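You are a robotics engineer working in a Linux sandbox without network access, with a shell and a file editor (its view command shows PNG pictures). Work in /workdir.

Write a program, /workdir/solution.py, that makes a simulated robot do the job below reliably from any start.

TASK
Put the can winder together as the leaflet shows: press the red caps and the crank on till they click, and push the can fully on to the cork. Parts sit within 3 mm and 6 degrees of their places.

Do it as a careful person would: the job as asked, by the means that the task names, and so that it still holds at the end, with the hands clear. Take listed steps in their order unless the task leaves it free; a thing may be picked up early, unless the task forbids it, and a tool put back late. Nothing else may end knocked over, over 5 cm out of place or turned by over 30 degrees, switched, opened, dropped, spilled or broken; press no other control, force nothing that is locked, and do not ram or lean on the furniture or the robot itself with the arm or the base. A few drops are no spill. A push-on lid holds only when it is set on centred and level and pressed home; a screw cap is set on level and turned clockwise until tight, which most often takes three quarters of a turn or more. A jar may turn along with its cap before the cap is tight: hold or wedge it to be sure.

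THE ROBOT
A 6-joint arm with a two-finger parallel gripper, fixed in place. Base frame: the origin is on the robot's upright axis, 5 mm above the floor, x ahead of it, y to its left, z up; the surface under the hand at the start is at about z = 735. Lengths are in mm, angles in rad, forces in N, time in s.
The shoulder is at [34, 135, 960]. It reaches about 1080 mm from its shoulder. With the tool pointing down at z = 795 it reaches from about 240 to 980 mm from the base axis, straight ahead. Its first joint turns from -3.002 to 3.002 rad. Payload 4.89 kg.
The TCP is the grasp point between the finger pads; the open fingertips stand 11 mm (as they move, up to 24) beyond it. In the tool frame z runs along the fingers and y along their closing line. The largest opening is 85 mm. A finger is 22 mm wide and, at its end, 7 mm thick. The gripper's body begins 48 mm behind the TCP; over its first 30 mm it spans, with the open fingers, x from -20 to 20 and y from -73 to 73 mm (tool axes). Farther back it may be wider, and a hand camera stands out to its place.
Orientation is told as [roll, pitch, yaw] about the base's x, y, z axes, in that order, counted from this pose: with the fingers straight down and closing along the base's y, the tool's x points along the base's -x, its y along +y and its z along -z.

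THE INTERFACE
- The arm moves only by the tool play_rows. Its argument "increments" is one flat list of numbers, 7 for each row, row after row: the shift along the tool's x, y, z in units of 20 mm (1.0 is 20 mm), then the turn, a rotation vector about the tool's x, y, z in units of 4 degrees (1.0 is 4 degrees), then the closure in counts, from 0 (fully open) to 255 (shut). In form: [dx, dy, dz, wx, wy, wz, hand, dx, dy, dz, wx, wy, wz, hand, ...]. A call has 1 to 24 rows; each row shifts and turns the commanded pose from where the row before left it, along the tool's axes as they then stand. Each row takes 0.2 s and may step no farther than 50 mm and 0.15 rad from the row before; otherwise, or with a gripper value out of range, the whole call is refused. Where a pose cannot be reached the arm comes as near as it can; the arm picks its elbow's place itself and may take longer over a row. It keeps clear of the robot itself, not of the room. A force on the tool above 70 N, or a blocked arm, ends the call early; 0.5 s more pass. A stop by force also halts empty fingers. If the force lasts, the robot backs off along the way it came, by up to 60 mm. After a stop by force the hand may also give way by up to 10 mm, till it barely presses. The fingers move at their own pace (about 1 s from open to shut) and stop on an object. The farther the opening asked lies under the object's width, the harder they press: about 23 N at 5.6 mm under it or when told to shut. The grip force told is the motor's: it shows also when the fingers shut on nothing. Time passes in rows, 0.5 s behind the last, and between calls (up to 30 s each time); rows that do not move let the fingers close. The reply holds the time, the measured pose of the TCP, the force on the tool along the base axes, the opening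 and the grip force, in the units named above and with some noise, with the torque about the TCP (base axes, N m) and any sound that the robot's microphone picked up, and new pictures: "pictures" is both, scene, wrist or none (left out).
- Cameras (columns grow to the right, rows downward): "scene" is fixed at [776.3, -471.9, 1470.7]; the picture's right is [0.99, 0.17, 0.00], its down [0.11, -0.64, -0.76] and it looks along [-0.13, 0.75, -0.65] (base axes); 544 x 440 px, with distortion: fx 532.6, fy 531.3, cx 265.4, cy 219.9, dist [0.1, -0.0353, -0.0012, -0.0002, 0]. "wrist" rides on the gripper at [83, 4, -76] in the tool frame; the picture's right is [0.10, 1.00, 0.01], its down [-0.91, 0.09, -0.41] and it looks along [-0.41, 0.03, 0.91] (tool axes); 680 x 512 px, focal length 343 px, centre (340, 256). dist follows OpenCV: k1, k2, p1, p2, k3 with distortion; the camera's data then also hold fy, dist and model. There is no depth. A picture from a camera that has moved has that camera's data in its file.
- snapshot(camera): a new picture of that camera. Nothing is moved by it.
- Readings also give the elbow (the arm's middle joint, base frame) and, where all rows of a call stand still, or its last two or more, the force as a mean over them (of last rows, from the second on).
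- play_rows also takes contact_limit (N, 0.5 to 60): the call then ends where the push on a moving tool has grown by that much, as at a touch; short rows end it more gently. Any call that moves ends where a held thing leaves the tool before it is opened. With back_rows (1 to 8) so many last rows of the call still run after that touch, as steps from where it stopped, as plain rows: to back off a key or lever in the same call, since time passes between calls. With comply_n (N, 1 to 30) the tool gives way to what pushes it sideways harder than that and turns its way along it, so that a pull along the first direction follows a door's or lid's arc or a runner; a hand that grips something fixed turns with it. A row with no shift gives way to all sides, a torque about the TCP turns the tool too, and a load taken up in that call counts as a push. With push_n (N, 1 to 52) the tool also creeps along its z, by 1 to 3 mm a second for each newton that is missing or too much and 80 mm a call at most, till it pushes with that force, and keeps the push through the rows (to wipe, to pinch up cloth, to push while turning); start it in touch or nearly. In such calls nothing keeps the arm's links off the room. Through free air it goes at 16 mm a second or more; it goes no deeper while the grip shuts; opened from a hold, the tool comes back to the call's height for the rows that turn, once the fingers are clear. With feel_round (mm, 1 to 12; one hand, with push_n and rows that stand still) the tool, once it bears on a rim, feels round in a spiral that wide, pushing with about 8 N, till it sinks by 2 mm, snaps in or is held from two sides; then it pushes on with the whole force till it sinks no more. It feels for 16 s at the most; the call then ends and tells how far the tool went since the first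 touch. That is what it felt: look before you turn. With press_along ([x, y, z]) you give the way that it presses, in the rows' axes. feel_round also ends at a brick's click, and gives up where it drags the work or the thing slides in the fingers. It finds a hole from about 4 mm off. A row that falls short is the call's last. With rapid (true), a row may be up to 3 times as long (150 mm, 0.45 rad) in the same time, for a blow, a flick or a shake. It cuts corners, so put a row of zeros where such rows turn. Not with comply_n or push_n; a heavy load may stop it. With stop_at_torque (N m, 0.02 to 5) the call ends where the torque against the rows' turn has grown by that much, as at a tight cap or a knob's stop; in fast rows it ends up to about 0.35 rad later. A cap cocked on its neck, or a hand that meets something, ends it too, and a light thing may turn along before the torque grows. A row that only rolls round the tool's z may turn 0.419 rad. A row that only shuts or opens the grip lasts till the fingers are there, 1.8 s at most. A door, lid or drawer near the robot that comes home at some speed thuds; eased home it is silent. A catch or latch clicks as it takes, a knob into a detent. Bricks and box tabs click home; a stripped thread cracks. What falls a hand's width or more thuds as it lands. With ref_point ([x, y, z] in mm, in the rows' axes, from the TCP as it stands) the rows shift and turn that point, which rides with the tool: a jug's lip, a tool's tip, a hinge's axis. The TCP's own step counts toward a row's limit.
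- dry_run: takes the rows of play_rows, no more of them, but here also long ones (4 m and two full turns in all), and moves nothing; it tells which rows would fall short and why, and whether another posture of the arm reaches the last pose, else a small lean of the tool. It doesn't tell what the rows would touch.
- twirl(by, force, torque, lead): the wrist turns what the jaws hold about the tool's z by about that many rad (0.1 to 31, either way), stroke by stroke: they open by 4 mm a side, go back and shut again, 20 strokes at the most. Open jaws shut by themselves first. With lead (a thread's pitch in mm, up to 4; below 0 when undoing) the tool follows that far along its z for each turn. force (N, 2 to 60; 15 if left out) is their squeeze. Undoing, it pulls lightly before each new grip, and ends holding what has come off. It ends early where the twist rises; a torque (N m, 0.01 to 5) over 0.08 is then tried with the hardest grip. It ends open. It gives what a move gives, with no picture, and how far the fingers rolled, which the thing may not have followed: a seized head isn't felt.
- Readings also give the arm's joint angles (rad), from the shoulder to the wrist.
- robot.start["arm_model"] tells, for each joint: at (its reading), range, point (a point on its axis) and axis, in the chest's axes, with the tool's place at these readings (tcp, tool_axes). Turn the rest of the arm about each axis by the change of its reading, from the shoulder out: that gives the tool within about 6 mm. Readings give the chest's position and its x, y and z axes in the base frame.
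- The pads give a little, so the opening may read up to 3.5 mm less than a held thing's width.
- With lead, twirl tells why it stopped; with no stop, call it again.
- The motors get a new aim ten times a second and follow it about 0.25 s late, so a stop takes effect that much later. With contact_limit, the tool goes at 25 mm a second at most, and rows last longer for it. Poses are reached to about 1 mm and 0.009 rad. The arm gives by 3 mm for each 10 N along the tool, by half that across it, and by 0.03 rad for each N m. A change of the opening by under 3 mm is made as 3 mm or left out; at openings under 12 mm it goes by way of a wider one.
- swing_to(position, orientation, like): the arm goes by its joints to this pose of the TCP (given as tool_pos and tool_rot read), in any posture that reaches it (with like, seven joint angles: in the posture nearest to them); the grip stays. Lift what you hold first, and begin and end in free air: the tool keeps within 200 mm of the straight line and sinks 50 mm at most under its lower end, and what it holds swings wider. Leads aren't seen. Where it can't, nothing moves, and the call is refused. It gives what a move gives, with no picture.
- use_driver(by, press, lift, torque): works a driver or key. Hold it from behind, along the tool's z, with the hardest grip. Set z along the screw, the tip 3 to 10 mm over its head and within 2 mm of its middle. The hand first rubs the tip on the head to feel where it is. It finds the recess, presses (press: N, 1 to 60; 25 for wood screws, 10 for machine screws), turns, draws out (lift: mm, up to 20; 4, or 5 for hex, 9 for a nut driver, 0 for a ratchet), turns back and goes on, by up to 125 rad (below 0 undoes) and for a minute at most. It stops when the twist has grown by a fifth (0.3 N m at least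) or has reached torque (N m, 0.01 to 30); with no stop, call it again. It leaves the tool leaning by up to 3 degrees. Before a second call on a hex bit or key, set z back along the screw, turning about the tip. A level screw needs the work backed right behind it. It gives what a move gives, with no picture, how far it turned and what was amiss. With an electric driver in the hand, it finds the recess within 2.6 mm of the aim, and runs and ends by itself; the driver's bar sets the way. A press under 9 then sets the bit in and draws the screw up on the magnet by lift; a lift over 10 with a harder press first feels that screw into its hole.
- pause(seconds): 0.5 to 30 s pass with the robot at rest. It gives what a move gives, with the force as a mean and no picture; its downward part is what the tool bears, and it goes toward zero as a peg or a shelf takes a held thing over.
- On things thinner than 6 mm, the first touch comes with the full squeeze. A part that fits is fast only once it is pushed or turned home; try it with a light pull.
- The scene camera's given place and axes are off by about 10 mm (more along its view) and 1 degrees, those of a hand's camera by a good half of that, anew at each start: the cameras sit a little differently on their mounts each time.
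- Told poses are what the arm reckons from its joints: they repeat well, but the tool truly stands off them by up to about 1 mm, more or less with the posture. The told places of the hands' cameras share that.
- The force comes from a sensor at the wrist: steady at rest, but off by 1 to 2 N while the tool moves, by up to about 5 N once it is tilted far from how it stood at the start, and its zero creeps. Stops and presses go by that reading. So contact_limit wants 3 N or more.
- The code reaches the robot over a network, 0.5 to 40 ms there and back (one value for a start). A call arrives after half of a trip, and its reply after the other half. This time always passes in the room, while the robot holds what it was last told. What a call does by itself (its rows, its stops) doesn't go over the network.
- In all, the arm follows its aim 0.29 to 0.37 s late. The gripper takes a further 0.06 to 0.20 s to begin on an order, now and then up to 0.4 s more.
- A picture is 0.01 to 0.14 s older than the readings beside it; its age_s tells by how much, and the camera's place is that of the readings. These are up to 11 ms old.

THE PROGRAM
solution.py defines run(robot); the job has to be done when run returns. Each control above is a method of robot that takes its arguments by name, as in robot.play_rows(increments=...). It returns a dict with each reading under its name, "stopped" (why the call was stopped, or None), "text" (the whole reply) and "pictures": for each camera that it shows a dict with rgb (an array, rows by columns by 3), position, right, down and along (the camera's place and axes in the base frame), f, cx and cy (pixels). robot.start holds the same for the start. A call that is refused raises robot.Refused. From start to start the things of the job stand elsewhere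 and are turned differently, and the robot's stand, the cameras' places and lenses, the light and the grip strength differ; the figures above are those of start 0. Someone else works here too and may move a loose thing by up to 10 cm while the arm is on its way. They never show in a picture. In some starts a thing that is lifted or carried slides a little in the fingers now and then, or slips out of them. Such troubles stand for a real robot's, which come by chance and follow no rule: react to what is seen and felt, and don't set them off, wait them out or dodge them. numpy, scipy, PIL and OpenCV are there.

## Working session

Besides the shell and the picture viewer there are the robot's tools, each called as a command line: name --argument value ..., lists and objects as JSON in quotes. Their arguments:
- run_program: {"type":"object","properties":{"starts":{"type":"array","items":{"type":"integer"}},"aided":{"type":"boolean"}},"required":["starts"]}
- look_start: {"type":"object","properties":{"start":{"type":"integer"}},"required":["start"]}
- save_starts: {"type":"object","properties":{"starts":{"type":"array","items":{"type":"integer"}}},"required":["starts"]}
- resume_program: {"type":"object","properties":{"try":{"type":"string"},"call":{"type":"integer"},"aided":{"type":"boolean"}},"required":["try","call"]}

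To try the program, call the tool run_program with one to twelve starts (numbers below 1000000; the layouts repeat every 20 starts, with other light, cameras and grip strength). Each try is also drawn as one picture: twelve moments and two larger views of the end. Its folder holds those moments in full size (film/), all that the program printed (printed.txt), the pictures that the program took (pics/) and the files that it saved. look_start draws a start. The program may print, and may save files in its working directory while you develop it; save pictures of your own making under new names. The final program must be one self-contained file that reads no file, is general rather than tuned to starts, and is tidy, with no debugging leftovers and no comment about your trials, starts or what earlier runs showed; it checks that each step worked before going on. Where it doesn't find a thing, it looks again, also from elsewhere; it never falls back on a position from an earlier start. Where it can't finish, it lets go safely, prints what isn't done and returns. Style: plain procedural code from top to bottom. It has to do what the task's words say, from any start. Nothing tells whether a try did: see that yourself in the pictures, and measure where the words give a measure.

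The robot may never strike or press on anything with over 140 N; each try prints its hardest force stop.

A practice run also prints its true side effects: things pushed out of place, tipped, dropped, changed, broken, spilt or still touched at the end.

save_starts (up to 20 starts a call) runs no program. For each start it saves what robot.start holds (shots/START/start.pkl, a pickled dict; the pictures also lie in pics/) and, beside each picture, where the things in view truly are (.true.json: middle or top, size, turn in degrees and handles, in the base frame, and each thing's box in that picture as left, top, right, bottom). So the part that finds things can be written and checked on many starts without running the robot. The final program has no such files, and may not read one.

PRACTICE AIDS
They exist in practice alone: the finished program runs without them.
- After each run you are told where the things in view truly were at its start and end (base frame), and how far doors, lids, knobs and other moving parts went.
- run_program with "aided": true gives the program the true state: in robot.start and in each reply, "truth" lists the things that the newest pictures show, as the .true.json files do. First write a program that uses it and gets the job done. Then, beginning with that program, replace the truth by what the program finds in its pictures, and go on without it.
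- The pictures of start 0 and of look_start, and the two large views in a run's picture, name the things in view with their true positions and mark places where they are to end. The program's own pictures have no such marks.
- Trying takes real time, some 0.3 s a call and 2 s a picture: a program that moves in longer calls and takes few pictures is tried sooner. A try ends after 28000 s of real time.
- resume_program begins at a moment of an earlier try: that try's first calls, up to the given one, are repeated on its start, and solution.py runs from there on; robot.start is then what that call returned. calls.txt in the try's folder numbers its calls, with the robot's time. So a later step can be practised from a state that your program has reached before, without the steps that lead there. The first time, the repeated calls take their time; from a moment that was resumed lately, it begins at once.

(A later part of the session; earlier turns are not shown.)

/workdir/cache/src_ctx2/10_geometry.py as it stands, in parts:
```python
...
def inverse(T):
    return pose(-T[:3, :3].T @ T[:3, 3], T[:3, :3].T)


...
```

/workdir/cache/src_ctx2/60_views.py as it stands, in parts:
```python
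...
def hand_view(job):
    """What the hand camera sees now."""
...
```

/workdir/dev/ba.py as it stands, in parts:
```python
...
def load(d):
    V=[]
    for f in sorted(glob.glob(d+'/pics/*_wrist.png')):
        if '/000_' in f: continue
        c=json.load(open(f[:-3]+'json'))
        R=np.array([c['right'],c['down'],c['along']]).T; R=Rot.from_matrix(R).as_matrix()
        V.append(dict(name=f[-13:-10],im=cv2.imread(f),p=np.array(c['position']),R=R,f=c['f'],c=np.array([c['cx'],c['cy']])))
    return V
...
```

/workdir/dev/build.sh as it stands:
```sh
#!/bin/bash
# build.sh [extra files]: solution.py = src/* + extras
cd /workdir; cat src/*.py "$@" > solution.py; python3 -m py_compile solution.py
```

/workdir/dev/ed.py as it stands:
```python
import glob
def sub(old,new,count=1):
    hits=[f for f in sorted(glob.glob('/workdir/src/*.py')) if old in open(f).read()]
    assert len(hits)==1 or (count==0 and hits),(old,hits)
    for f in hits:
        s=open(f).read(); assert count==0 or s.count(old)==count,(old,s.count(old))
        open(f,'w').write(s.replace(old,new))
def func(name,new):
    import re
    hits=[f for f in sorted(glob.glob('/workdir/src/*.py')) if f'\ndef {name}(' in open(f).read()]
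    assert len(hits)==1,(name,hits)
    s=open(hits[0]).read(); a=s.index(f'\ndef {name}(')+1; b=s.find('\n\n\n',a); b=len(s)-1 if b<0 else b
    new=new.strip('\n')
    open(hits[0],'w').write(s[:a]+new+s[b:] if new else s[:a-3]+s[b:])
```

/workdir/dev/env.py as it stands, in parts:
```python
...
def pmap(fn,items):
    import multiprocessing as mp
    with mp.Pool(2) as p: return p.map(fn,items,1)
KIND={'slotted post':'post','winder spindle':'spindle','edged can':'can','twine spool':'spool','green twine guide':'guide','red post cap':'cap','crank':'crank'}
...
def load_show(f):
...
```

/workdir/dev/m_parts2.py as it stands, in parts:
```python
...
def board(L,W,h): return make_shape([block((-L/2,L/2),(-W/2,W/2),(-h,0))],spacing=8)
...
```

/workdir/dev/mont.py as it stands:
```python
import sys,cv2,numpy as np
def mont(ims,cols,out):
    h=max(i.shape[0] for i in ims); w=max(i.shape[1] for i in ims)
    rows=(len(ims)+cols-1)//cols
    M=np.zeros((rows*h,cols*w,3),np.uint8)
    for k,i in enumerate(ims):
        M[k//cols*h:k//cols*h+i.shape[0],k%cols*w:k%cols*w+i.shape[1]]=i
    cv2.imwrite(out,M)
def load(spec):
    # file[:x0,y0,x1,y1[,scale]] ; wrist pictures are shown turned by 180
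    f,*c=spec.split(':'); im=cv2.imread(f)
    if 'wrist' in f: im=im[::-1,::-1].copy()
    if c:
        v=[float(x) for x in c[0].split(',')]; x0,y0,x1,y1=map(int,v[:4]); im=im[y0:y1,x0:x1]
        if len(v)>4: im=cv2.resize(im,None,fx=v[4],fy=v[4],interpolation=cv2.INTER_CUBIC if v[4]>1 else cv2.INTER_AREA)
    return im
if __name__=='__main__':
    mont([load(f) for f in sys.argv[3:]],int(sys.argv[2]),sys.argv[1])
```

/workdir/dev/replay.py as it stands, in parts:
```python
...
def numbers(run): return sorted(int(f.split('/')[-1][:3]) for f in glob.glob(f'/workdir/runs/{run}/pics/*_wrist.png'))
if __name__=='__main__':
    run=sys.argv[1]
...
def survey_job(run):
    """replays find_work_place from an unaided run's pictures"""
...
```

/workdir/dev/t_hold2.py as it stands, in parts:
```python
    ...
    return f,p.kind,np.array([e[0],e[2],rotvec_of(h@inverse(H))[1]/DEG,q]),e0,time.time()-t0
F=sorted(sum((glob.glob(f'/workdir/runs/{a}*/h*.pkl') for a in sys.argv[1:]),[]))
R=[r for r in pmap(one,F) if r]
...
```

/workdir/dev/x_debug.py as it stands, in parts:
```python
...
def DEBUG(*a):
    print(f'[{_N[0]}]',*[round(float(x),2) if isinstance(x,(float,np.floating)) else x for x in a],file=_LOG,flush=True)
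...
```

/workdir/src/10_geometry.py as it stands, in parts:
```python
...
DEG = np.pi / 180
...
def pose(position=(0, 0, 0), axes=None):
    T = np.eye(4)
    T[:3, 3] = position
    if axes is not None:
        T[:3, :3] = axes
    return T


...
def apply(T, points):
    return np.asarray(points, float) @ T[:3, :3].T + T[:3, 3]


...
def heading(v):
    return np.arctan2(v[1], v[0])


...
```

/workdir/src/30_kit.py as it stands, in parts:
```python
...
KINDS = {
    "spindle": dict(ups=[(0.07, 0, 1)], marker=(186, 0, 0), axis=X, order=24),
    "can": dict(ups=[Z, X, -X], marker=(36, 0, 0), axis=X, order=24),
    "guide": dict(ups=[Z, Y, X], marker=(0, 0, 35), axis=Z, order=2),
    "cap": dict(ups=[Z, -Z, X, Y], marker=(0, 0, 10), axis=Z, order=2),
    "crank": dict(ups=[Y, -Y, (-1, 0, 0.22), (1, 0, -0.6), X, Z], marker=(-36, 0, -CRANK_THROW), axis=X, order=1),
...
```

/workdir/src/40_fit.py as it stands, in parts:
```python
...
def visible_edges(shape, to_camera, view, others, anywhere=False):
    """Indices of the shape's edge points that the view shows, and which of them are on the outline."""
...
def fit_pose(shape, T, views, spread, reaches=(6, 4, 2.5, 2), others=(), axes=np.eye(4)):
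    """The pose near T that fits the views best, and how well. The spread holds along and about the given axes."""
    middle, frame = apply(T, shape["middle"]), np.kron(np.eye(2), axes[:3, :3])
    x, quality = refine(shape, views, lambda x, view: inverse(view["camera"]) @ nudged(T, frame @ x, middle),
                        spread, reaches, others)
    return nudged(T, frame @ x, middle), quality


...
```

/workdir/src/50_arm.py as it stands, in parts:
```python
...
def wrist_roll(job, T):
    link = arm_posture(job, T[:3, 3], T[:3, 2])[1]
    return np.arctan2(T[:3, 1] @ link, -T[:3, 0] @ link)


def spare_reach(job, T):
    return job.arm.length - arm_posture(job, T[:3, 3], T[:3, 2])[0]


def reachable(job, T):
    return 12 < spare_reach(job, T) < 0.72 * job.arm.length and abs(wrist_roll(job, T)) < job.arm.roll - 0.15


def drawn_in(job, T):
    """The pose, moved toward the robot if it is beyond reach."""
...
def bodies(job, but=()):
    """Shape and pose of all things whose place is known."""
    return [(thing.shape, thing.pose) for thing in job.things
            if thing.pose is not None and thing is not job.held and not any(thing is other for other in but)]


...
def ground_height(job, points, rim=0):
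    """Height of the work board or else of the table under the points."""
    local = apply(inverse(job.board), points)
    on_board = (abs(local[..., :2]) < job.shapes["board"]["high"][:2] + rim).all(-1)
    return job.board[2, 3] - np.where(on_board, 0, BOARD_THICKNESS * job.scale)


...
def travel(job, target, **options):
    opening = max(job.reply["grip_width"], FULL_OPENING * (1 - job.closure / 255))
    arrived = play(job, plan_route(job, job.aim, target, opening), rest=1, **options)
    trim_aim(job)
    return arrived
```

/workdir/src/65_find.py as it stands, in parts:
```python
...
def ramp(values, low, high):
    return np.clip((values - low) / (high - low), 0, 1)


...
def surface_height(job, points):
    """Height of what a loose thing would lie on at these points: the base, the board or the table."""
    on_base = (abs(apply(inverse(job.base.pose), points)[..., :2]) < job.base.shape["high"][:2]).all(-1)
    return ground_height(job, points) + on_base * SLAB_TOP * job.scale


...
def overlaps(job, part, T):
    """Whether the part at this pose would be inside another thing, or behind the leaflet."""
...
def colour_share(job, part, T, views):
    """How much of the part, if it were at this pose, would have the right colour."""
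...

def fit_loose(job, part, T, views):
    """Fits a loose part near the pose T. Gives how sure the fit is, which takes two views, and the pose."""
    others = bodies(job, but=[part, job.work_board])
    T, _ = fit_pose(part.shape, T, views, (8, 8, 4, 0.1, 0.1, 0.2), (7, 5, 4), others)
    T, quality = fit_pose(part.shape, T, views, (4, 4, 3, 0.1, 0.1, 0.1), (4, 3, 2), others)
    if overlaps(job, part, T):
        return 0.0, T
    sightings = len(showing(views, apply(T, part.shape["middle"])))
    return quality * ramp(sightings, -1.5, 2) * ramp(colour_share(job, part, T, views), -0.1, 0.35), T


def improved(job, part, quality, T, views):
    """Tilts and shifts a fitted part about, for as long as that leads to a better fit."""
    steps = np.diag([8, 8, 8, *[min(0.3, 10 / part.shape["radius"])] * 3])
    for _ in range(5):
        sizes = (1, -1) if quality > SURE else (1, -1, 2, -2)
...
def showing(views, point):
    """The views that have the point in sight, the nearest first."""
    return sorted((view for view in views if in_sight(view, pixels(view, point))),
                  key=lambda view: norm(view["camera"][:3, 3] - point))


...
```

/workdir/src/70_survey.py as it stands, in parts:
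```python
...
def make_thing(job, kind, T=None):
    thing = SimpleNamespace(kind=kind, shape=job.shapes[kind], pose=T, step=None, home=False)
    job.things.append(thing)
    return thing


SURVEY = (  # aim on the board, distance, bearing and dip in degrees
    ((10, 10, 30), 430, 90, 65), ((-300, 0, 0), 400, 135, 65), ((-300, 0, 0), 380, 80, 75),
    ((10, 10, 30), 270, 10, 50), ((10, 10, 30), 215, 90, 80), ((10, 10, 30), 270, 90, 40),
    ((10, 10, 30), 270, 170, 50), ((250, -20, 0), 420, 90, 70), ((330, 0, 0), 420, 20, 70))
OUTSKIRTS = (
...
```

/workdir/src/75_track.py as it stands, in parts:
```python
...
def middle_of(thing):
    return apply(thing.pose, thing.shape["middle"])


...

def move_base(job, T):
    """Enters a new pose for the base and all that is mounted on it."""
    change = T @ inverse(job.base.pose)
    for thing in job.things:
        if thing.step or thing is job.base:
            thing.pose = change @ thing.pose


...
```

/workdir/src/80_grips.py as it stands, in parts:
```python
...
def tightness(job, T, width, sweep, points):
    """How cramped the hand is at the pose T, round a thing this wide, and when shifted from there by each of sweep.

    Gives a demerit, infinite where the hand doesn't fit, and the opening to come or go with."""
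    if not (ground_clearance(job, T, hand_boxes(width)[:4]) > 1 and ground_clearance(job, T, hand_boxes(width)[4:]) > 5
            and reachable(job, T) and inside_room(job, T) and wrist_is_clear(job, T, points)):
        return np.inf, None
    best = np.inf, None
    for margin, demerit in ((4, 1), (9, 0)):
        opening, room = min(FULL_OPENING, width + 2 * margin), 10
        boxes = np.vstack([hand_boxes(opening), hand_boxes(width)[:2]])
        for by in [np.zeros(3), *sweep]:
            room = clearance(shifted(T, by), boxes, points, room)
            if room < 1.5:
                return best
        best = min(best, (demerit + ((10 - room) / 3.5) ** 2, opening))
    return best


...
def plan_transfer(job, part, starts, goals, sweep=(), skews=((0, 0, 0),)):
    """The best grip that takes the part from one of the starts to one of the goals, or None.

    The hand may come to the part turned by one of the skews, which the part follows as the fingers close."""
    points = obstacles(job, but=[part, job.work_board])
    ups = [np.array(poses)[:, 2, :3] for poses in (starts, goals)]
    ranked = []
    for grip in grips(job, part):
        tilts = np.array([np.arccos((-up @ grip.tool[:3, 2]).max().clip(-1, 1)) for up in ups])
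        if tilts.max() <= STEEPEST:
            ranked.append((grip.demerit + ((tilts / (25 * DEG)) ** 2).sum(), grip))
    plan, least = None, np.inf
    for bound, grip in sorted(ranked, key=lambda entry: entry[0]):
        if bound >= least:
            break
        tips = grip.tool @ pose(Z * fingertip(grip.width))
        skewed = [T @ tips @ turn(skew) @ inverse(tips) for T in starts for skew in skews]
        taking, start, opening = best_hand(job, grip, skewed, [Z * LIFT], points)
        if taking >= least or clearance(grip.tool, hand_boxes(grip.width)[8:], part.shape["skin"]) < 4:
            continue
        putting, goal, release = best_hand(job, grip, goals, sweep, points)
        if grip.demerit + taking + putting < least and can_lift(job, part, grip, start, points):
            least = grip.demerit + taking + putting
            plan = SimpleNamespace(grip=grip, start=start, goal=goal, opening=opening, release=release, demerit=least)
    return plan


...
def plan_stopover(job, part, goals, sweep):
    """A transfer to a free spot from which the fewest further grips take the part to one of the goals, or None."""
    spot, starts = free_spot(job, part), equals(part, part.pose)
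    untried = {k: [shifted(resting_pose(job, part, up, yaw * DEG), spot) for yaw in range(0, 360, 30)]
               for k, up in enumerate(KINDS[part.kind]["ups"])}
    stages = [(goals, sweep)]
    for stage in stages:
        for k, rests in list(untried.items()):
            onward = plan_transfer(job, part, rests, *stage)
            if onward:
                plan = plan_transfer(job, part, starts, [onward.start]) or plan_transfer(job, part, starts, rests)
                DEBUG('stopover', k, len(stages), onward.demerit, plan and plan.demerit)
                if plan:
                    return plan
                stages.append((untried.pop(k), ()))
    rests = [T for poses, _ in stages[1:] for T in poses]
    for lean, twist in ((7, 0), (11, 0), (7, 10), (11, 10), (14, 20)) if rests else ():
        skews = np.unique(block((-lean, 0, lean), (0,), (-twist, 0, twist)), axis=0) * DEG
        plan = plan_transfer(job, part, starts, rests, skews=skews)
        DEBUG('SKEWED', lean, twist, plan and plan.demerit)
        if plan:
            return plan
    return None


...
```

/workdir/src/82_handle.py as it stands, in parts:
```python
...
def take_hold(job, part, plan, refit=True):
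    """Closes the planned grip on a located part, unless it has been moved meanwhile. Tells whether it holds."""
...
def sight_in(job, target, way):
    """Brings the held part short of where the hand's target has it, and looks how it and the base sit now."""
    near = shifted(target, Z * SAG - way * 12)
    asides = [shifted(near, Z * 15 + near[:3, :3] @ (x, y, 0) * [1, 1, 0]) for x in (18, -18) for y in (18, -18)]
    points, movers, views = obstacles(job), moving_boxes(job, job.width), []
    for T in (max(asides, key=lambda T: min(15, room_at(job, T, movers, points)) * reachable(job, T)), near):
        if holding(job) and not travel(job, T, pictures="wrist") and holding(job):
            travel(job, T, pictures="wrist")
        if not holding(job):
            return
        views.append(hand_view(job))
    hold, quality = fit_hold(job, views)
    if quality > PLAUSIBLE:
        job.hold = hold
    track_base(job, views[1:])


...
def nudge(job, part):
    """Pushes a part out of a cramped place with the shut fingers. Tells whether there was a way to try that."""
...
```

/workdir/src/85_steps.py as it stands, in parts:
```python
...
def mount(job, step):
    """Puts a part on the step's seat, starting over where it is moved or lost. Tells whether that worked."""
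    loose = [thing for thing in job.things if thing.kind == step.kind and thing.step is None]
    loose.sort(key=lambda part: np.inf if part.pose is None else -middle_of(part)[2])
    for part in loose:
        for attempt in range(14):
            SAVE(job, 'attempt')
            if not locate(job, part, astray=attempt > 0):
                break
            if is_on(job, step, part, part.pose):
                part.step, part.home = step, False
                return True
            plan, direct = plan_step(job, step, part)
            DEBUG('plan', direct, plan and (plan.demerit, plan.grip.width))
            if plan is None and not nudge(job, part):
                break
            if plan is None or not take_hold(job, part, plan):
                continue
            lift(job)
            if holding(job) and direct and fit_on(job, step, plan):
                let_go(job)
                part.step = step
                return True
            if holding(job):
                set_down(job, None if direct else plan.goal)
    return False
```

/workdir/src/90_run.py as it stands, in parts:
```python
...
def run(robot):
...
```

```bash
cd /workdir && python3 - <<'E'
import sys; sys.path.insert(0,'dev')
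from ed import *
sub('((7, 0), (11, 0), (7, 10), (11, 10), (14, 20))','((7, 0), (7, 10), (11, 0), (11, 11), (14, 20))')
sub('''            plan = SimpleNamespace(grip=grip, start=start, goal=goal, opening=opening, release=release, demerit=least)''',
'''            plan = SimpleNamespace(grip=grip, start=start, goal=goal, opening=opening, skew=np.abs(skews).max())
            plan.demerit = least  # DEBUG''')
sub('putting, goal, release = best_hand','putting, goal, _ = best_hand')
sub('''            if plan is None and not nudge(job, part):
                break
            if plan is None or not take_hold(job, part, plan):
                continue
''','''            chancy = plan is None or (plan.skew > 10.5 * DEG and attempt % 3 < 2)
            if chancy and nudge(job, part):
                continue
            if plan is None:
                break
            if not take_hold(job, part, plan):
                continue
''')
func('reachable','''
def reachable(job, T):
    return (12 < spare_reach(job, T) < 0.72 * job.arm.length and norm(T[:2, 3] - job.arm.origin[:2]) > 250
            and abs(wrist_roll(job, T)) < job.arm.roll - 0.15)
''')
sub('''    travel(job, T, pictures="wrist")
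    return [hand_view(job)]''','''    travel(job, T, pictures="wrist")
    return [hand_view(job)] if norm((job.tool - T)[:3, 3]) < 60 else []''')
E
grep -n 'release' src/*.py
cat > dev/x_posts.py <<'E'

STEPS = STEPS[:2]
E
sed -i "s/elif re.match(r'\\\\\[\\\\d+\\\\\] \[A-Z\]{3}',l):/elif 'WAYOUT' in l or ('ROUTE' in l and float(l.split()[-1])>5): pass\n        &/" dev/brief.py; grep -n WAYOUT dev/brief.py
dev/build.sh dev/x_debug.py dev/x_posts.py
```

```text
24:        elif 'WAYOUT' in l or ('ROUTE' in l and float(l.split()[-1])>5): pass
```

run_program --starts '[158,1318,1398,1278,1018,1058]' --aided true

```text
start 158: the program ran to its end; ended at 253 s after 96 calls; force stops 0; side effects: none; picture: runs/027_start158/film.png
truly, at the start (base frame, mm): slotted post middle [384.0, -299.0, 741.0], turned -155.0 degrees; slotted post middle [827.0, -411.0, 741.0], turned -23.0 degrees; winder spindle middle [531.0, 94.0, 763.0], turned 179.0 degrees; edged can middle [525.0, -394.0, 763.0], turned -1.0 degrees; twine spool middle [621.0, -354.0, 768.0], turned 45.0 degrees; green twine guide middle [589.0, -474.0, 783.0], turned -78.0 degrees; red post cap middle [487.0, -99.0, 748.0], turned -115.0 degrees; red post cap middle [610.0, 191.0, 748.0], turned -77.0 degrees; crank middle [651.0, 37.0, 751.0], turned -10.0 degrees; winder base middle [620.0, -170.0, 778.0], turned -91.0 degrees; blue work board middle [610.0, -160.0, 750.0], turned -91.0 degrees; can winder leaflet middle [862.0, -166.0, 864.0], turned -91.0 degrees
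truly, at the end (base frame, mm): slotted post middle [581.0, -164.0, 802.0], turned -92.0 degrees; slotted post middle [584.0, -79.0, 802.0], turned -92.0 degrees; winder spindle middle [531.0, 94.0, 763.0], turned 179.0 degrees; edged can middle [525.0, -394.0, 763.0], turned -1.0 degrees; twine spool middle [621.0, -354.0, 768.0], turned 45.0 degrees; green twine guide middle [589.0, -474.0, 783.0], turned -78.0 degrees; red post cap middle [487.0, -99.0, 748.0], turned -115.0 degrees; red post cap middle [610.0, 191.0, 748.0], turned -77.0 degrees; crank middle [651.0, 37.0, 751.0], turned -10.0 degrees; winder base middle [620.0, -170.0, 778.0], turned -91.0 degrees; blue work board middle [610.0, -160.0, 750.0], turned -91.0 degrees; can winder leaflet middle [862.0, -166.0, 864.0], turned -91.0 degrees
The can winder is assembled.

start 1318: the program ran to its end; ended at 370 s after 145 calls; force stops 0; side effects: none; picture: runs/027_start1318/film.png
truly, at the start (base frame, mm): slotted post middle [381.0, -299.0, 741.0], turned -139.0 degrees; slotted post middle [828.0, -414.0, 741.0], turned -18.0 degrees; winder spindle middle [531.0, 94.0, 763.0], turned 179.0 degrees; edged can middle [525.0, -394.0, 763.0], turned -1.0 degrees; twine spool middle [621.0, -354.0, 768.0], turned 45.0 degrees; green twine guide middle [589.0, -474.0, 783.0], turned -78.0 degrees; red post cap middle [487.0, -99.0, 748.0], turned -115.0 degrees; red post cap middle [610.0, 191.0, 748.0], turned -77.0 degrees; crank middle [651.0, 37.0, 751.0], turned -10.0 degrees; winder base middle [620.0, -170.0, 778.0], turned -91.0 degrees; blue work board middle [610.0, -160.0, 750.0], turned -91.0 degrees
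truly, at the end (base frame, mm): slotted post middle [581.0, -164.0, 802.0], turned -92.0 degrees; slotted post middle [584.0, -78.0, 802.0], turned -92.0 degrees; winder spindle middle [531.0, 94.0, 763.0], turned 179.0 degrees; edged can middle [525.0, -394.0, 763.0], turned -1.0 degrees; twine spool middle [621.0, -354.0, 768.0], turned 45.0 degrees; green twine guide middle [589.0, -474.0, 783.0], turned -78.0 degrees; red post cap middle [487.0, -99.0, 748.0], turned -115.0 degrees; red post cap middle [610.0, 191.0, 748.0], turned -77.0 degrees; crank middle [651.0, 37.0, 751.0], turned -10.0 degrees; winder base middle [620.0, -170.0, 778.0], turned -92.0 degrees; blue work board middle [610.0, -160.0, 750.0], turned -91.0 degrees; can winder leaflet middle [862.0, -166.0, 864.0], turned -91.0 degrees
The can winder is assembled.

start 1398: the program ran to its end; ended at 241 s after 85 calls; force stops 0; side effects: none; picture: runs/027_start1398/film.png
truly, at the start (base frame, mm): slotted post middle [384.0, -294.0, 741.0], turned -137.0 degrees; slotted post middle [824.0, -413.0, 741.0], turned -31.0 degrees; winder spindle middle [531.0, 94.0, 763.0], turned 179.0 degrees; edged can middle [525.0, -394.0, 763.0], turned -2.0 degrees; twine spool middle [621.0, -354.0, 768.0], turned 45.0 degrees; green twine guide middle [589.0, -474.0, 783.0], turned -78.0 degrees; red post cap middle [487.0, -99.0, 748.0], turned -115.0 degrees; red post cap middle [610.0, 191.0, 748.0], turned -77.0 degrees; crank middle [651.0, 37.0, 751.0], turned -10.0 degrees; winder base middle [620.0, -170.0, 778.0], turned -91.0 degrees; blue work board middle [610.0, -160.0, 750.0], turned -91.0 degrees
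truly, at the end (base frame, mm): slotted post middle [581.0, -164.0, 802.0], turned -91.0 degrees; slotted post middle [584.0, -79.0, 802.0], turned -91.0 degrees; winder spindle middle [531.0, 94.0, 763.0], turned 179.0 degrees; edged can middle [525.0, -394.0, 763.0], turned -1.0 degrees; twine spool middle [621.0, -354.0, 768.0], turned 45.0 degrees; green twine guide middle [589.0, -474.0, 783.0], turned -78.0 degrees; red post cap middle [487.0, -99.0, 748.0], turned -115.0 degrees; red post cap middle [610.0, 191.0, 748.0], turned -77.0 degrees; crank middle [651.0, 37.0, 751.0], turned -10.0 degrees; winder base middle [620.0, -170.0, 778.0], turned -91.0 degrees; blue work board middle [610.0, -160.0, 750.0], turned -91.0 degrees; can winder leaflet middle [861.0, -167.0, 864.0], turned -91.0 degrees
The can winder is assembled.

start 1278: the program ran to its end; ended at 267 s after 124 calls; force stops 0; side effects: none; picture: runs/027_start1278/film.png
truly, at the start (base frame, mm): slotted post middle [382.0, -299.0, 741.0], turned -179.0 degrees; slotted post middle [828.0, -419.0, 741.0], turned -25.0 degrees; winder spindle middle [531.0, 94.0, 763.0], turned 179.0 degrees; edged can middle [525.0, -394.0, 763.0], turned -1.0 degrees; twine spool middle [621.0, -354.0, 768.0], turned 45.0 degrees; green twine guide middle [589.0, -474.0, 783.0], turned -78.0 degrees; red post cap middle [487.0, -99.0, 748.0], turned -115.0 degrees; red post cap middle [610.0, 191.0, 748.0], turned -77.0 degrees; crank middle [651.0, 37.0, 751.0], turned -10.0 degrees; winder base middle [620.0, -170.0, 778.0], turned -91.0 degrees; blue work board middle [610.0, -160.0, 750.0], turned -91.0 degrees; can winder leaflet middle [862.0, -166.0, 864.0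], turned -91.0 degrees
truly, at the end (base frame, mm): slotted post middle [584.0, -79.0, 802.0], turned -91.0 degrees; slotted post middle [582.0, -164.0, 802.0], turned -92.0 degrees; winder spindle middle [531.0, 94.0, 763.0], turned 179.0 degrees; edged can middle [525.0, -394.0, 763.0], turned -1.0 degrees; twine spool middle [621.0, -354.0, 768.0], turned 45.0 degrees; green twine guide middle [589.0, -474.0, 783.0], turned -78.0 degrees; red post cap middle [487.0, -99.0, 748.0], turned -115.0 degrees; red post cap middle [610.0, 191.0, 748.0], turned -77.0 degrees; crank middle [651.0, 37.0, 751.0], turned -10.0 degrees; winder base middle [620.0, -170.0, 778.0], turned -91.0 degrees; blue work board middle [610.0, -160.0, 750.0], turned -91.0 degrees; can winder leaflet middle [862.0, -166.0, 864.0], turned -91.0 degrees
The can winder is assembled.

start 1018: the program ran to its end; ended at 290 s after 80 calls; force stops 0; side effects: none; picture: runs/027_start1018/film.png
truly, at the start (base frame, mm): slotted post middle [375.0, -289.0, 741.0], turned -140.0 degrees; slotted post middle [829.0, -418.0, 741.0], turned -8.0 degrees; winder spindle middle [531.0, 94.0, 763.0], turned 179.0 degrees; edged can middle [525.0, -394.0, 763.0], turned -1.0 degrees; twine spool middle [621.0, -354.0, 768.0], turned 45.0 degrees; green twine guide middle [589.0, -474.0, 783.0], turned -78.0 degrees; red post cap middle [487.0, -99.0, 748.0], turned -115.0 degrees; red post cap middle [610.0, 191.0, 748.0], turned -77.0 degrees; crank middle [651.0, 37.0, 751.0], turned -10.0 degrees; winder base middle [620.0, -170.0, 778.0], turned -91.0 degrees; blue work board middle [610.0, -160.0, 750.0], turned -91.0 degrees
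truly, at the end (base frame, mm): slotted post middle [375.0, -289.0, 741.0], turned -140.0 degrees; slotted post middle [582.0, -164.0, 802.0], turned -92.0 degrees; winder spindle middle [531.0, 94.0, 763.0], turned 179.0 degrees; edged can middle [525.0, -394.0, 763.0], turned -1.0 degrees; twine spool middle [621.0, -354.0, 768.0], turned 45.0 degrees; green twine guide middle [589.0, -474.0, 783.0], turned -78.0 degrees; red post cap middle [487.0, -99.0, 748.0], turned -115.0 degrees; red post cap middle [610.0, 191.0, 748.0], turned -77.0 degrees; crank middle [651.0, 37.0, 751.0], turned -10.0 degrees; winder base middle [620.0, -170.0, 778.0], turned -91.0 degrees; blue work board middle [610.0, -160.0, 750.0], turned -91.0 degrees; can winder leaflet middle [863.0, -163.0, 864.0], turned -91.0 degrees
Not done: post at the crank's end

start 1058: the program ran to its end; ended at 221 s after 87 calls; force stops 0; side effects: none; picture: runs/027_start1058/film.png
truly, at the start (base frame, mm): slotted post middle [377.0, -288.0, 741.0], turned -132.0 degrees; slotted post middle [825.0, -414.0, 741.0], turned -1.0 degrees; winder spindle middle [531.0, 94.0, 763.0], turned 179.0 degrees; edged can middle [525.0, -394.0, 763.0], turned -1.0 degrees; twine spool middle [621.0, -354.0, 768.0], turned 45.0 degrees; green twine guide middle [589.0, -474.0, 783.0], turned -78.0 degrees; red post cap middle [487.0, -99.0, 748.0], turned -115.0 degrees; red post cap middle [610.0, 191.0, 748.0], turned -77.0 degrees; crank middle [651.0, 37.0, 751.0], turned -10.0 degrees; winder base middle [620.0, -170.0, 778.0], turned -91.0 degrees; blue work board middle [610.0, -160.0, 750.0], turned -91.0 degrees
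truly, at the end (base frame, mm): slotted post middle [582.0, -164.0, 802.0], turned -92.0 degrees; slotted post middle [584.0, -79.0, 802.0], turned -91.0 degrees; winder spindle middle [531.0, 94.0, 763.0], turned 179.0 degrees; edged can middle [525.0, -394.0, 763.0], turned -1.0 degrees; twine spool middle [621.0, -354.0, 768.0], turned 45.0 degrees; green twine guide middle [589.0, -474.0, 783.0], turned -78.0 degrees; red post cap middle [487.0, -99.0, 748.0], turned -115.0 degrees; red post cap middle [610.0, 191.0, 748.0], turned -77.0 degrees; crank middle [651.0, 37.0, 751.0], turned -10.0 degrees; winder base middle [620.0, -170.0, 778.0], turned -91.0 degrees; blue work board middle [610.0, -160.0, 750.0], turned -91.0 degrees; can winder leaflet middle [862.0, -166.0, 864.0], turned -91.0 degrees
The can winder is assembled.
```

```bash
cd /workdir && python3 dev/brief.py 027 | sed 's/SKEWED[0-9]*@[0-9]* //g'; grep -v -E 'push|WAYOUT|sighting|stopover|FINAL' runs/027_start1018/log.txt | tail -62 | cut -c1-130; grep -E 'NUDGE|closed|SKEWED.*[0-9]$' runs/027_start1318/log.txt runs/027_start1278/log.txt -h
```

```text
027_start158 |pos |pos stop@38 NUDGE[-5@38 stop@48 |Non 
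     pos 0,-1,0 pos 0,0,0 >> OK
027_start1018 |pos stop@11 h@21(1,1d,q0.59) |pos stop@59NONE NUDGENon@59 |pos loc@64:.89 loc@67:.5 loc@71:.23 stop@76NONE NUDGENon@76 |pos 
     pos 0,0,0 pos 85,0,0 >> Not done: post at the crank's end
027_start1058 |pos |pos stop@38 pre@39:0.09 stop@44 |Non 
     pos 0,0,1 pos 0,0,1 >> OK
027_start1278 |pos stop@11 pre@29:0.05 |pos h@71(3,0d) 15N NH@85 NH@94 NH@109 |Non 
     pos 0,0,0 pos 0,0,0 >> OK
027_start1318 |pos LOSTpos@20 stop@26 LOSTpos@51 h@67(3,0d) |pos stop@94 NUDGE[-5@94 stop@106 ROUTEsho@113 |Non 
     pos 0,-1,1 pos -1,-1,1 >> OK
027_start1398 |pos |pos stop@37 NUDGE[-5@37 stop@49 |Non 
     pos 0,-1,0 pos 0,-1,0 >> OK
[9] ===== post at the can's end
[11] search post 1 [0.86] [0.86]
[11] locate post 2 0.86 [0.4 0. ]
[11] SKEWED 7 0 None
[11] SKEWED 7 10 5.96
[11] plan False (np.float64(5.961543039651802), np.float64(41.72470371920145))
[11] ROUTE shortfall 0.33 6.64
[12] pregrasp 0.9 [0.8 0.1]
[17] at grasp [0.53 0.17 0.03] [ 0.6  0.3 -0.2]
[18] closed 43.2 41.72 42.3 [0.07 0.39 1.31]
[19] ROUTE shortfall 0.0 9.56
[21] hold 0.46 0.59 [-0.16 -0.57 -1.12] [ 0.04  0.76 -0.66]
[21] base 0.41 5 [ 76.58 -79.28   0.01] 18.3
[23] stopped stopped in row 9: the force on the tool changed by as much a
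[25] around
[28] search post 1 [0.88] [0.88]
[30] search post 1 [0.83] [0.83]
[30] locate post 2 0.83 [0.4 0.2]
[30] plan True (np.float64(9.948371454860487), np.float64(41.72470371920145))
[31] pregrasp 0.88 [0.1 0.1]
[36] at grasp [ 0.4  -0.19 -0.08] [ 0.3 -0.3 -1. ]
[38] closed 41.6 41.72 83.5 [ 0.42 -0.12 -1.02]
[41] hold 0.38 0.74 [-0.04 -0.06  0.03] [ 0.12  0.17 -0.1 ]
[41] base 0.93 1 [-0.07  0.07 -0.12] 0.0
[57] base 0.93 1 [ 0.15 -0.09  0.23] -0.04
[57] check post at the can's end 0.85 1.0 [-0.11 -0.07 -0.36] [-0.11 -0.12 -0.37]
[57] askew? [-0.34] 0 0.0
[57] ===== post at the crank's end
[59] search post 1 [0.62] [0.62]
[59] locate post 2 0.62 [ 5.9 11. ]
[59] SKEWED 7 0 None
[59] SKEWED 7 10 None
[59] SKEWED 11 0 None
[59] SKEWED 11 11 None
[59] SKEWED 14 20 None
[59] plan False None
[59] NUDGE None
[62] base 0.92 1 [-0.09 -0.08 -0.05] 0.0
[62] check post at the can's end 0.86 1.0 [-0.01 -0.02 -0.47] [-0.13 -0.2  -0.38]
[62] askew? [-0.39] 0 0.0
[62] ===== post at the crank's end
[64] search post 58 [0.62 0.53 0.52 0.46 0.46] [0.62 0.89]
[64] locate post 2 0.89 [147.4  96.1]
[67] search post 58 [0.27 0.24 0.22 0.22 0.19] [0.5  0.3  0.26 0.33]
[67] locate post 3 0.5 [183.7  96.3]
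[71] search post 55 [0.23 0.19 0.19 0.17 0.16] [0.23]
[71] locate post 4 0.23 [87.9 28.1]
[71] around
[74] search post 97 [0.51 0.51 0.5  0.49 0.45] [0.59 0.51 0.63]
[76] search post 58 [0.5  0.47 0.47 0.45 0.45] [0.8]
[76] locate post 2 0.8 [4.8 9.8]
[76] SKEWED 7 0 None
[76] SKEWED 7 10 None
[76] SKEWED 11 0 None
[76] SKEWED 11 11 None
[76] SKEWED 14 20 None
[76] plan False None
[76] NUDGE None
[79] base 0.91 1 [0.01 0.09 0.  ] 0.03
[79] check post at the can's end 0.85 1.0 [ 0.14  0.08 -0.35] [-0.05 -0.2  -0.06]
[79] askew? [-0.24] 0 0.0
[79] ===== post at the crank's end
[17] closed 41.7 41.73 60.6 [0.49 1.2  0.75]
[31] closed 41.7 41.73 60.4 [0.42 0.06 0.51]
[48] closed 41.7 41.73 60.3 [-0.83  0.27  0.42]
[64] closed 41.7 41.73 61.3 [-1.16  0.14  0.46]
[94] SKEWED 11 11 7.5
[94] NUDGE [-53.74 -53.74   0.  ]
[106] SKEWED 7 0 3.91
[112] closed 42.8 41.73 62.0 [-0.51  0.29  0.42]
[129] closed 41.7 41.73 60.2 [-1.32  0.31  0.43]
[11] SKEWED 7 0 5.73
[16] closed 42.8 41.72 71.9 [0.14 0.45 0.45]
[39] closed 41.6 41.72 70.2 [ 0.   -0.14  0.54]
[68] closed 41.6 41.72 69.9 [-0.81  1.19  2.73]
```

```bash
cd /workdir && grep 'search post' runs/027_start1018/log.txt | head -2; python3 - <<'E'
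import sys,glob,cv2; sys.path.insert(0,'dev')
from mont import mont
F=[f for c in (59,64,74,76) for f in sorted(glob.glob(f'runs/027_start1018/s*@{c}.jpg'))]
mont([cv2.resize(cv2.imread(f),(300,300)) for f in F],5,'view/a.png')
E
sed -n '/^\[6[0-9]\]/,/^\[122\]/p' runs/027_start1278/log.txt | cut -c1-110 | grep -vE 'search|FINAL' | head -64; grep -E '^\[11[2-4]\]' runs/027_start1318/log.txt
```

```text
[9] search post 9 [0.84 0.84 0.67 0.42 0.42] [0.84]
[9] search post 60 [0.62 0.61 0.61 0.56 0.55] [0.67]
[60] locate post 2 0.88 [1.7 0.2]
[60] plan True (np.float64(10.10644852491732), np.float64(41.723285316649765))
[61] pregrasp 0.81 [0.5 0.1]
[66] at grasp [ 0.52  0.24 -0.5 ] [-0.6  0.8 -0.8]
[68] closed 41.6 41.72 69.9 [-0.81  1.19  2.73]
[71] hold 0.35 0.79 [ 1.66 -0.1   2.04] [-0.12 -0.02  0.13]
[71] base 0.93 1 [ 0.11  0.38 -0.02] 0.05
[74] stopped stopped in row 5: the force on the tool changed by as much a
[74] push [ 0.45  0.59 17.05] [-0.64  0.17  0.73] None 41.6
[75] push [-0.23  0.07 16.95] [-1.07 -1.44  7.85] None 41.6
[76] push [-1.4  -1.46 18.05] [-0.1   0.3   0.03] None 41.6
[77] push [-1.51 -1.06 16.55] [-0.18  0.01  3.22] None 41.6
[78] push [-2.01 -0.97 16.25] [-0.67 -1.83 10.7 ] None 41.6
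[79] push [-2.78 -2.09 17.25] [-0.33  0.74  0.09] None 41.6
[80] push [-2.99 -1.6  17.05] [-0.79 -0.08  6.86] None 41.6
[81] push [-3.3  -1.31 17.05] [-2.29  0.27 14.97] None 41.6
[82] push [-4.69 -1.74 17.95] [-0.41  0.39  0.16] None 41.6
[83] push [-4.7  -1.34 16.95] [-0.72  0.03  5.35] None 41.6
[84] push [-4.8  -1.25 16.95] [-2.2   0.36 12.71] None 41.6
[85] NOT HOME post at the crank's end
[88] hold 0.35 0.8 [-0.34  0.05  0.85] [-0.09  0.01  0.06]
[88] base 0.94 1 [-0.13 -0.05 -0.09] -0.0
[92] stopped stopped in row 4: the force on the tool changed by as much a
[92] push [ 0.74  0.31 16.89] [-0.03  0.69  1.27] None 41.6
[93] push [-0.15 -0.21 16.39] [0.05 0.21 7.73] None 41.6
[94] NOT HOME post at the crank's end
[101] stopped stopped in row 5: the force on the tool changed by as much a
[101] push [-0.05 -0.06 16.99] [-0.63  0.35  1.12] None 41.6
[102] push [-0.55 -0.17 16.79] [-1.11 -1.17  8.46] None 41.6
[103] push [-1.13 -0.99 17.69] [-0.09  0.55  0.41] None 41.6
[104] push [-1.33 -0.79 16.59] [-0.24 -0.44  5.88] None 41.6
[105] push [-1.93 -0.81 16.49] [-0.56 -2.31 13.39] None 41.6
[106] push [-2.72 -1.43 16.99] [0.06 0.6  0.77] None 41.6
[107] push [-2.63 -1.02 16.29] [-0.96  2.16  4.85] None 41.6
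[108] push [-3.04 -0.73 16.09] [-0.93 -0.92 12.22] None 41.6
[109] NOT HOME post at the crank's end
[114] push [ 0.35 -0.04  3.09] [0.06 0.17 1.08] None 41.6
[115] push [ 0.35 -0.04  0.89] [-0.07  0.19  1.08] None 41.6
[116] push [-0.05 -0.35  0.09] [0.26 0.39 2.99] None 41.6
[117] push [-0.15 -0.05  0.09] [ 0.31 -0.82  9.26] None 41.6
[123] base 0.88 1 [-0.03 -0.16  0.32] -0.04
[123] check post at the crank's end 0.82 0.99 [ 0.17 -0.26 -0.1 ] [-0.04 -0.08  0.01]
[123] check post at the can's end 0.82 0.99 [-0.47 -0.13 -0.48] [-0.12  0.09 -0.42]
[123] askew? [-0.3   0.02] 0 0.0
[123] ===== None
[124] askew? [-0.3   0.02] 0 0.0
[112] closed 42.8 41.73 62.0 [-0.51  0.29  0.42]
[113] ROUTE shortfall 0.12 4.32
```

View /workdir/view/a.png

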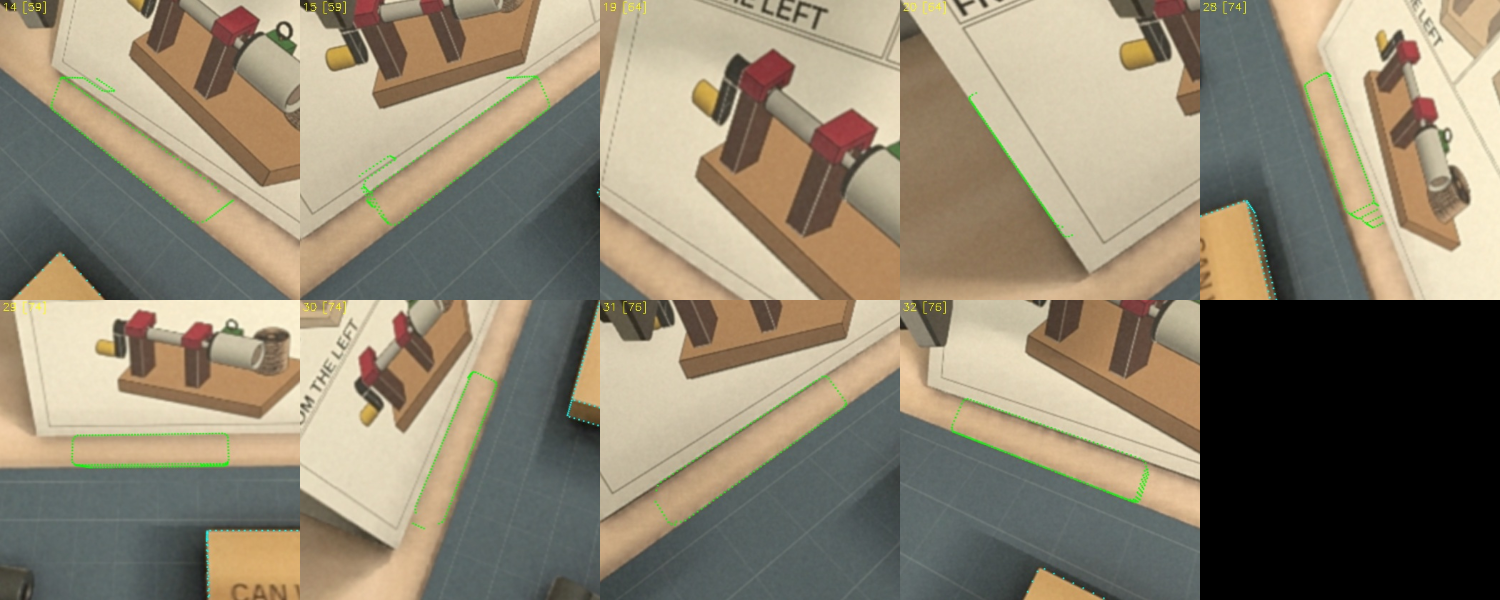

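```bash
cd /workdir && sed -n '/^def hidden/,/^def match_edges/p' src/40_fit.py; ls runs/02*/d*.pkl | wc -l; cat > dev/t_true.py <<'E'
from env import *
def one(f):
    try: job,views,p,T,truth=load_show(f)
    except Exception as e: return
    if T is None or len(views)<2 or p.step or not truth: return
    truth=truth['things'] if isinstance(truth,dict) else truth
    m=apply(T,p.shape['middle']); d=min([norm(m-t['centre']) for t in truth if KIND.get(t['name'])==p.kind]+[999])
    pts=apply(T,p.shape['skin'][::3]); sunk=(surface_height(job,pts)-pts[:,2]); sg=(ground_height(job,pts,rim=-3)-pts[:,2]).max()
    others=bodies(job,but=[p,job.work_board]); sh=0
    for v in views:
        M=inverse(v['camera'])@T; sh+=len(visible_edges(p.shape,M,v,others)[0])/(1+len(visible_edges(p.shape,M,v,(),anywhere=True)[0]))
    return p.kind,d,sg,sh,colour_share(job,p,T,views),len(views),f[14:]
R=[r for r in pmap(one,sorted(glob.glob('/workdir/runs/02*/d*.pkl')+glob.glob('/workdir/runs/019*/d*.pkl'))) if r]
for k in KINDS:
    A=np.array([r[2:5] for r in R if r[0]==k and r[1]<12]); print(k,len(A),'sunk',np.percentile(A[:,0],(0,50,99,100)),'share',np.percentile(A[:,1],(0,2,50)),'colour',np.percentile(A[:,2],(0,2,50)))
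for r in R:
    if r[1]>=12: print(r[0],np.array(r[1:6]),r[6])
E
cd dev; timeout 550 python3 t_true.py
```

```text
def hidden(shape, eye, points, grow):
    """Which points lie behind the shape as seen from the eye, all in the shape's frame."""
    behind = np.zeros(len(points), bool)
    sight, middle = points - eye, shape["middle"] - eye
    nearest = sight * np.clip(sight @ middle / (sight ** 2).sum(1), 0, 1)[:, None]
    near = ((nearest - middle) ** 2).sum(1) < (shape["radius"] + abs(grow)) ** 2
    for planes in shape["planes"] if near.any() else ():
        start = planes[:, :3] @ eye + planes[:, 3] - grow
        rate = sight[near] @ planes[:, :3].T
        rate[abs(rate) < 1e-9] = 1e-9
        crossing = -start / rate
        enters = np.where(rate < 0, crossing, 0).max(1, initial=0)
        leaves = np.where(rate > 0, crossing, 1).min(1, initial=1)
        behind[near] |= enters < leaves
    return behind


def visible_edges(shape, to_camera, view, others, anywhere=False):
    """Indices of the shape's edge points that the view shows, and which of them are on the outline."""
    eye = inverse(to_camera)[:3, 3]
    sight = eye - shape["points"]
    first, second = (sight * shape["first"]).sum(1) > 0, (sight * shape["second"]).sum(1) > 0
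    seen = apply(to_camera, shape["points"])
    drawn = ((first != second) | (shape["sharp"] & first)) & (seen[:, 2] > 15)
    drawn &= abs((unit(sight) * shape["tangents"]).sum(1)) < 0.97
    chosen = np.flatnonzero(drawn & (anywhere | in_sight(view, project(view, seen))))
    chosen = chosen[~hidden(shape, eye, shape["points"][chosen], -0.1)]
    for other, placed in others:
        to_other = inverse(placed) @ view["camera"]
        chosen = chosen[~hidden(other, to_other[:3, 3], apply(to_other, seen[chosen] * 0.985), 0.5)]
    return chosen, (first != second)[chosen]


def find_edges(view, uv, normal, reach):
    """Offset along each normal to the likeliest colour edge, and that edge's strength."""
    steps = np.arange(-np.ceil(reach) - 2, np.ceil(reach) + 3)
    along = normal[:, None, ::-1] * [-1, 1]
    line = uv[:, None] + steps[None, :, None] * normal[:, None]
    profiles = np.array([sum(sample(layer["tones"], line + k * along) for k in (-2.4, -1.2, 0, 1.2, 2.4)) / 5
                         for layer in view.get("layers", [view])])
    slope = norm(profiles[:, :, 2:] - profiles[:, :, :-2], axis=3).min(0)
    left, middle, right = slope[:, :-2], slope[:, 1:-1], slope[:, 2:]
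    merit = (middle >= left) * (middle > right) * middle / (middle + 25) * np.exp(-(steps[2:-2] / reach) ** 2)
    best = np.arange(len(uv)), merit.argmax(1)
    left, middle, right = left[best], middle[best], right[best]
    fraction = np.clip(0.5 * (right - left) / np.maximum(2 * middle - left - right, 1e-6), -0.5, 0.5)
    return steps[2:-2][best[1]] + fraction, middle * (merit[best] > 0)


def match_edges(shape, to_camera, view, others, reach):
861
spindle 30 sunk [-3.6  -3.29 -2.91 -2.88] share [1.83 1.84 1.91] colour [0.7  0.74 0.8 ]
can 36 sunk [-0.6   0.18  0.74  0.9 ] share [1.72 1.91 1.99] colour [0.66 0.69 0.92]
guide 29 sunk [-0.35  0.16  0.97  1.04] share [1.99 1.99 1.99] colour [0.84 0.84 0.9 ]
cap 78 sunk [-1.43 -0.18  0.97  1.16] share [1.92 1.99 1.99] colour [0.63 0.68 0.9 ]
crank 46 sunk [-0.97  0.12  1.    1.11] share [1.94 1.97 1.99] colour [0.48 0.56 0.66]
spool 35 sunk [-0.52  0.25  0.98  1.05] share [1.99 1.99 1.99] colour [0.48 0.5  0.96]
post 133 sunk [-2.26  0.3   1.16  1.24] share [1.68 1.89 1.99] colour [0.71 0.83 0.98]
can [263.71  -1.8    2.91   0.71   3.  ] 019_start2/d047_can@184.pkl
can [304.26   2.3    1.92   0.62   2.  ] 019_start2/d051_can@198.pkl
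can [384.85  -7.46   1.89   0.61   2.  ] 019_start2/d053_can@200.pkl
can [386.7   -4.18   1.89   0.52   2.  ] 019_start2/d057_can@220.pkl
can [282.45  16.26   1.99   0.79   2.  ] 019_start2/d059_can@222.pkl
post [234.26  12.37   1.4    0.39   2.  ] 027_start1018/d015_post@59.pkl
post [381.49  61.94   0.47   0.35   2.  ] 027_start1018/d020_post@64.pkl
post [523.84  10.96   1.73   0.97   3.  ] 027_start1018/d023_post@67.pkl
post [466.89  -1.31   3.95   0.96   4.  ] 027_start1018/d027_post@71.pkl
post [246.43  40.21   2.17   0.39   3.  ] 027_start1018/d030_post@74.pkl
post [250.56  40.51   1.99   0.72   2.  ] 027_start1018/d032_post@76.pkl
```

```bash
cd /workdir && python3 - <<'E'
import sys; sys.path.insert(0,'dev')
from ed import *
func('fit_loose','''
def fit_loose(job, part, T, views):
    """Fits a loose part near the pose T. Gives how sure the fit is, and the pose.

    A sure fit is seen in two views, has the part's colour and isn't sunk into the ground."""
    others = bodies(job, but=[part, job.work_board])
    T, _ = fit_pose(part.shape, T, views, (8, 8, 4, 0.1, 0.1, 0.2), (7, 5, 4), others)
    T, quality = fit_pose(part.shape, T, views, (4, 4, 3, 0.1, 0.1, 0.1), (4, 3, 2), others)
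    if overlaps(job, part, T):
        return 0.0, T
    corners = apply(T, part.shape["corners"])
    quality *= ramp(len(showing(views, apply(T, part.shape["middle"]))), -1.5, 2)
    quality *= ramp((ground_height(job, corners, rim=-3) - corners[:, 2]).max(), 14, 4)
    return quality * ramp(colour_share(job, part, T, views), -0.1, 0.35), T
''')
sub('''    ((10, 10, 30), 270, 170, 50), ((250, -20, 0), 420, 90, 70), ((330, 0, 0), 420, 20, 70))''',
'''    ((10, 10, 30), 270, 170, 50), ((250, -20, 0), 420, 90, 70), ((330, 0, 0), 420, 20, 70),
    ((130, -150, 0), 420, 10, 75))''')
sub('''            if plan is None:
                break
            if not take_hold(job, part, plan):
                continue
''','''            if plan is None:
                give_up_find(job, part)
            if plan is None or not take_hold(job, part, plan):
                continue
''')
sub('''def move_base(job, T):''','''def give_up_find(job, part):
    """Counts what was taken for the part as a mere obstacle, so that the part is sought elsewhere."""
    make_thing(job, part.kind, part.pose).kind = "obstacle"
    part.pose = None


def move_base(job, T):''')
E
cat > dev/t_survey.py <<'E'
from replay import *
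import env,re
def one(run):
    L=[]; env.DEBUG=lambda *a:L.append(a); env.SURVEY=env.SURVEY[:9]
    st=int(run.split('start')[1]); job=survey_job(run)
    print(run,' '.join(f"{a[1][:3]}{max(a[4],default=0):.2f}"+(f'({a[2]})' if a[2]>12 else '') for a in L if a[0]=='search').replace('0.','.'),[middle_of(t).round().astype(int).tolist() for t in job.things if t.kind=='post' and t.pose is not None],flush=True)
if __name__=='__main__': pmap(one,[d.split('/')[-1] for a in sys.argv[1:] for d in sorted(glob.glob(f'/workdir/runs/{a}*'))])
E
cd dev; timeout 570 python3 t_survey.py 023 027
```

```text
023_start151  []
023_start152  []
023_start153  []
023_start154  []
023_start156  []
023_start155  []
023_start158  []
023_start157  []
023_start159  []
023_start160  []
027_start1058  []
027_start1018 spi.85 can.77 gui.78 cap.73 cap.77 cra.70 spo.84 pos.86 pos.64 [[828, -418, 740], [384, -286, 741]]
027_start1278 spi.78 can.70 gui.83 cap.67 cap.75 cra.75 spo.85 pos.89 pos.68 [[828, -419, 740], [382, -299, 739]]
027_start1318  []
027_start1398  []
027_start158  []
```

```bash
cd /workdir/dev && cat > /tmp/r3.py <<'E'
import sys; sys.path.insert(0,'/workdir/dev')
from replay import *
import env
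vp=env.viewpoint
def look(job,target,distance,bearing,dip,**k):
    T=vp(job,target,distance,bearing*DEG+heading(job.board[:3,0]),dip*DEG,**k); v=env.hand_view(job); print(job.board[:3,3],heading(job.board[:3,0])/DEG,None if T is None else T[:3,3],job.tool[:3,3]); return [v]
env.look_at=look; env.SURVEY=env.SURVEY[:9]; env.calibrate=lambda *a: sys.exit()
survey_job('027_start158')
E
python3 /tmp/r3.py; cat ../runs/027_start158/pics/000_scene.json; python3 -c "
import pickle; d=pickle.load(open('../shots/158/start.pkl','rb'))['pictures']['scene']; d.pop('rgb'); print(d)"
```

```text
[ 580. -160.  747.] -90.00000000000001 [ 491.58 -173.67 1093.72] [ 491.31 -173.73 1093.76]
[ 580. -160.  747.] -90.00000000000001 [ 521.71   77.03 1036.53] [ 521.71   77.69 1036.67]
[ 580. -160.  747.] -90.00000000000001 [ 550.92  142.01 1027.7 ] [ 551.58  141.65 1028.13]
[ 580. -160.  747.] -90.00000000000001 [575.38 -97.24 934.9 ] [575.03 -96.93 935.74]
[ 580. -160.  747.] -90.00000000000001 [ 614.24 -171.11  896.68] [ 613.81 -171.35  897.46]
[ 580. -160.  747.] -90.00000000000001 [ 489.51 -171.77  919.61] [ 489.86 -171.63  920.12]
[ 580. -160.  747.] -90.00000000000001 [ 578.85 -243.38  934.9 ] [ 579.19 -243.53  935.53]
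[ 580. -160.  747.] -90.00000000000001 [ 492.98 -413.55 1061.69] [ 493.44 -413.35 1062.48]
[ 580. -160.  747.] -90.00000000000001 [ 553.75 -428.24 1061.69] [ 554.12 -428.18 1062.06]
{"position": [-158.6, -1145.5, 2044.5], "right": [0.8017, -0.5978, 0.0], "down": [-0.4232, -0.5675, -0.7062], "along": [0.4222, 0.5662, -0.708], "f": 584.2, "cx": 272.5, "cy": 223.1, "fy": 582.9, "dist": [0.1, -0.0278, -0.0007, -0.001, 0], "model": "radial", "age_s": 0.107}{'position': array([ -158.6, -1145.5,  2044.5]), 'right': array([ 0.8017, -0.5978,  0.    ]), 'down': array([-0.4232, -0.5675, -0.7062]), 'along': array([ 0.4222,  0.5662, -0.708 ]), 'f': 584.2, 'cx': 272.5, 'cy': 223.1, 'fy': 582.9, 'dist': array([ 0.1   , -0.0278, -0.0007, -0.001 ,  0.    ]), 'model': 'radial', 'age_s': 0.107}
```

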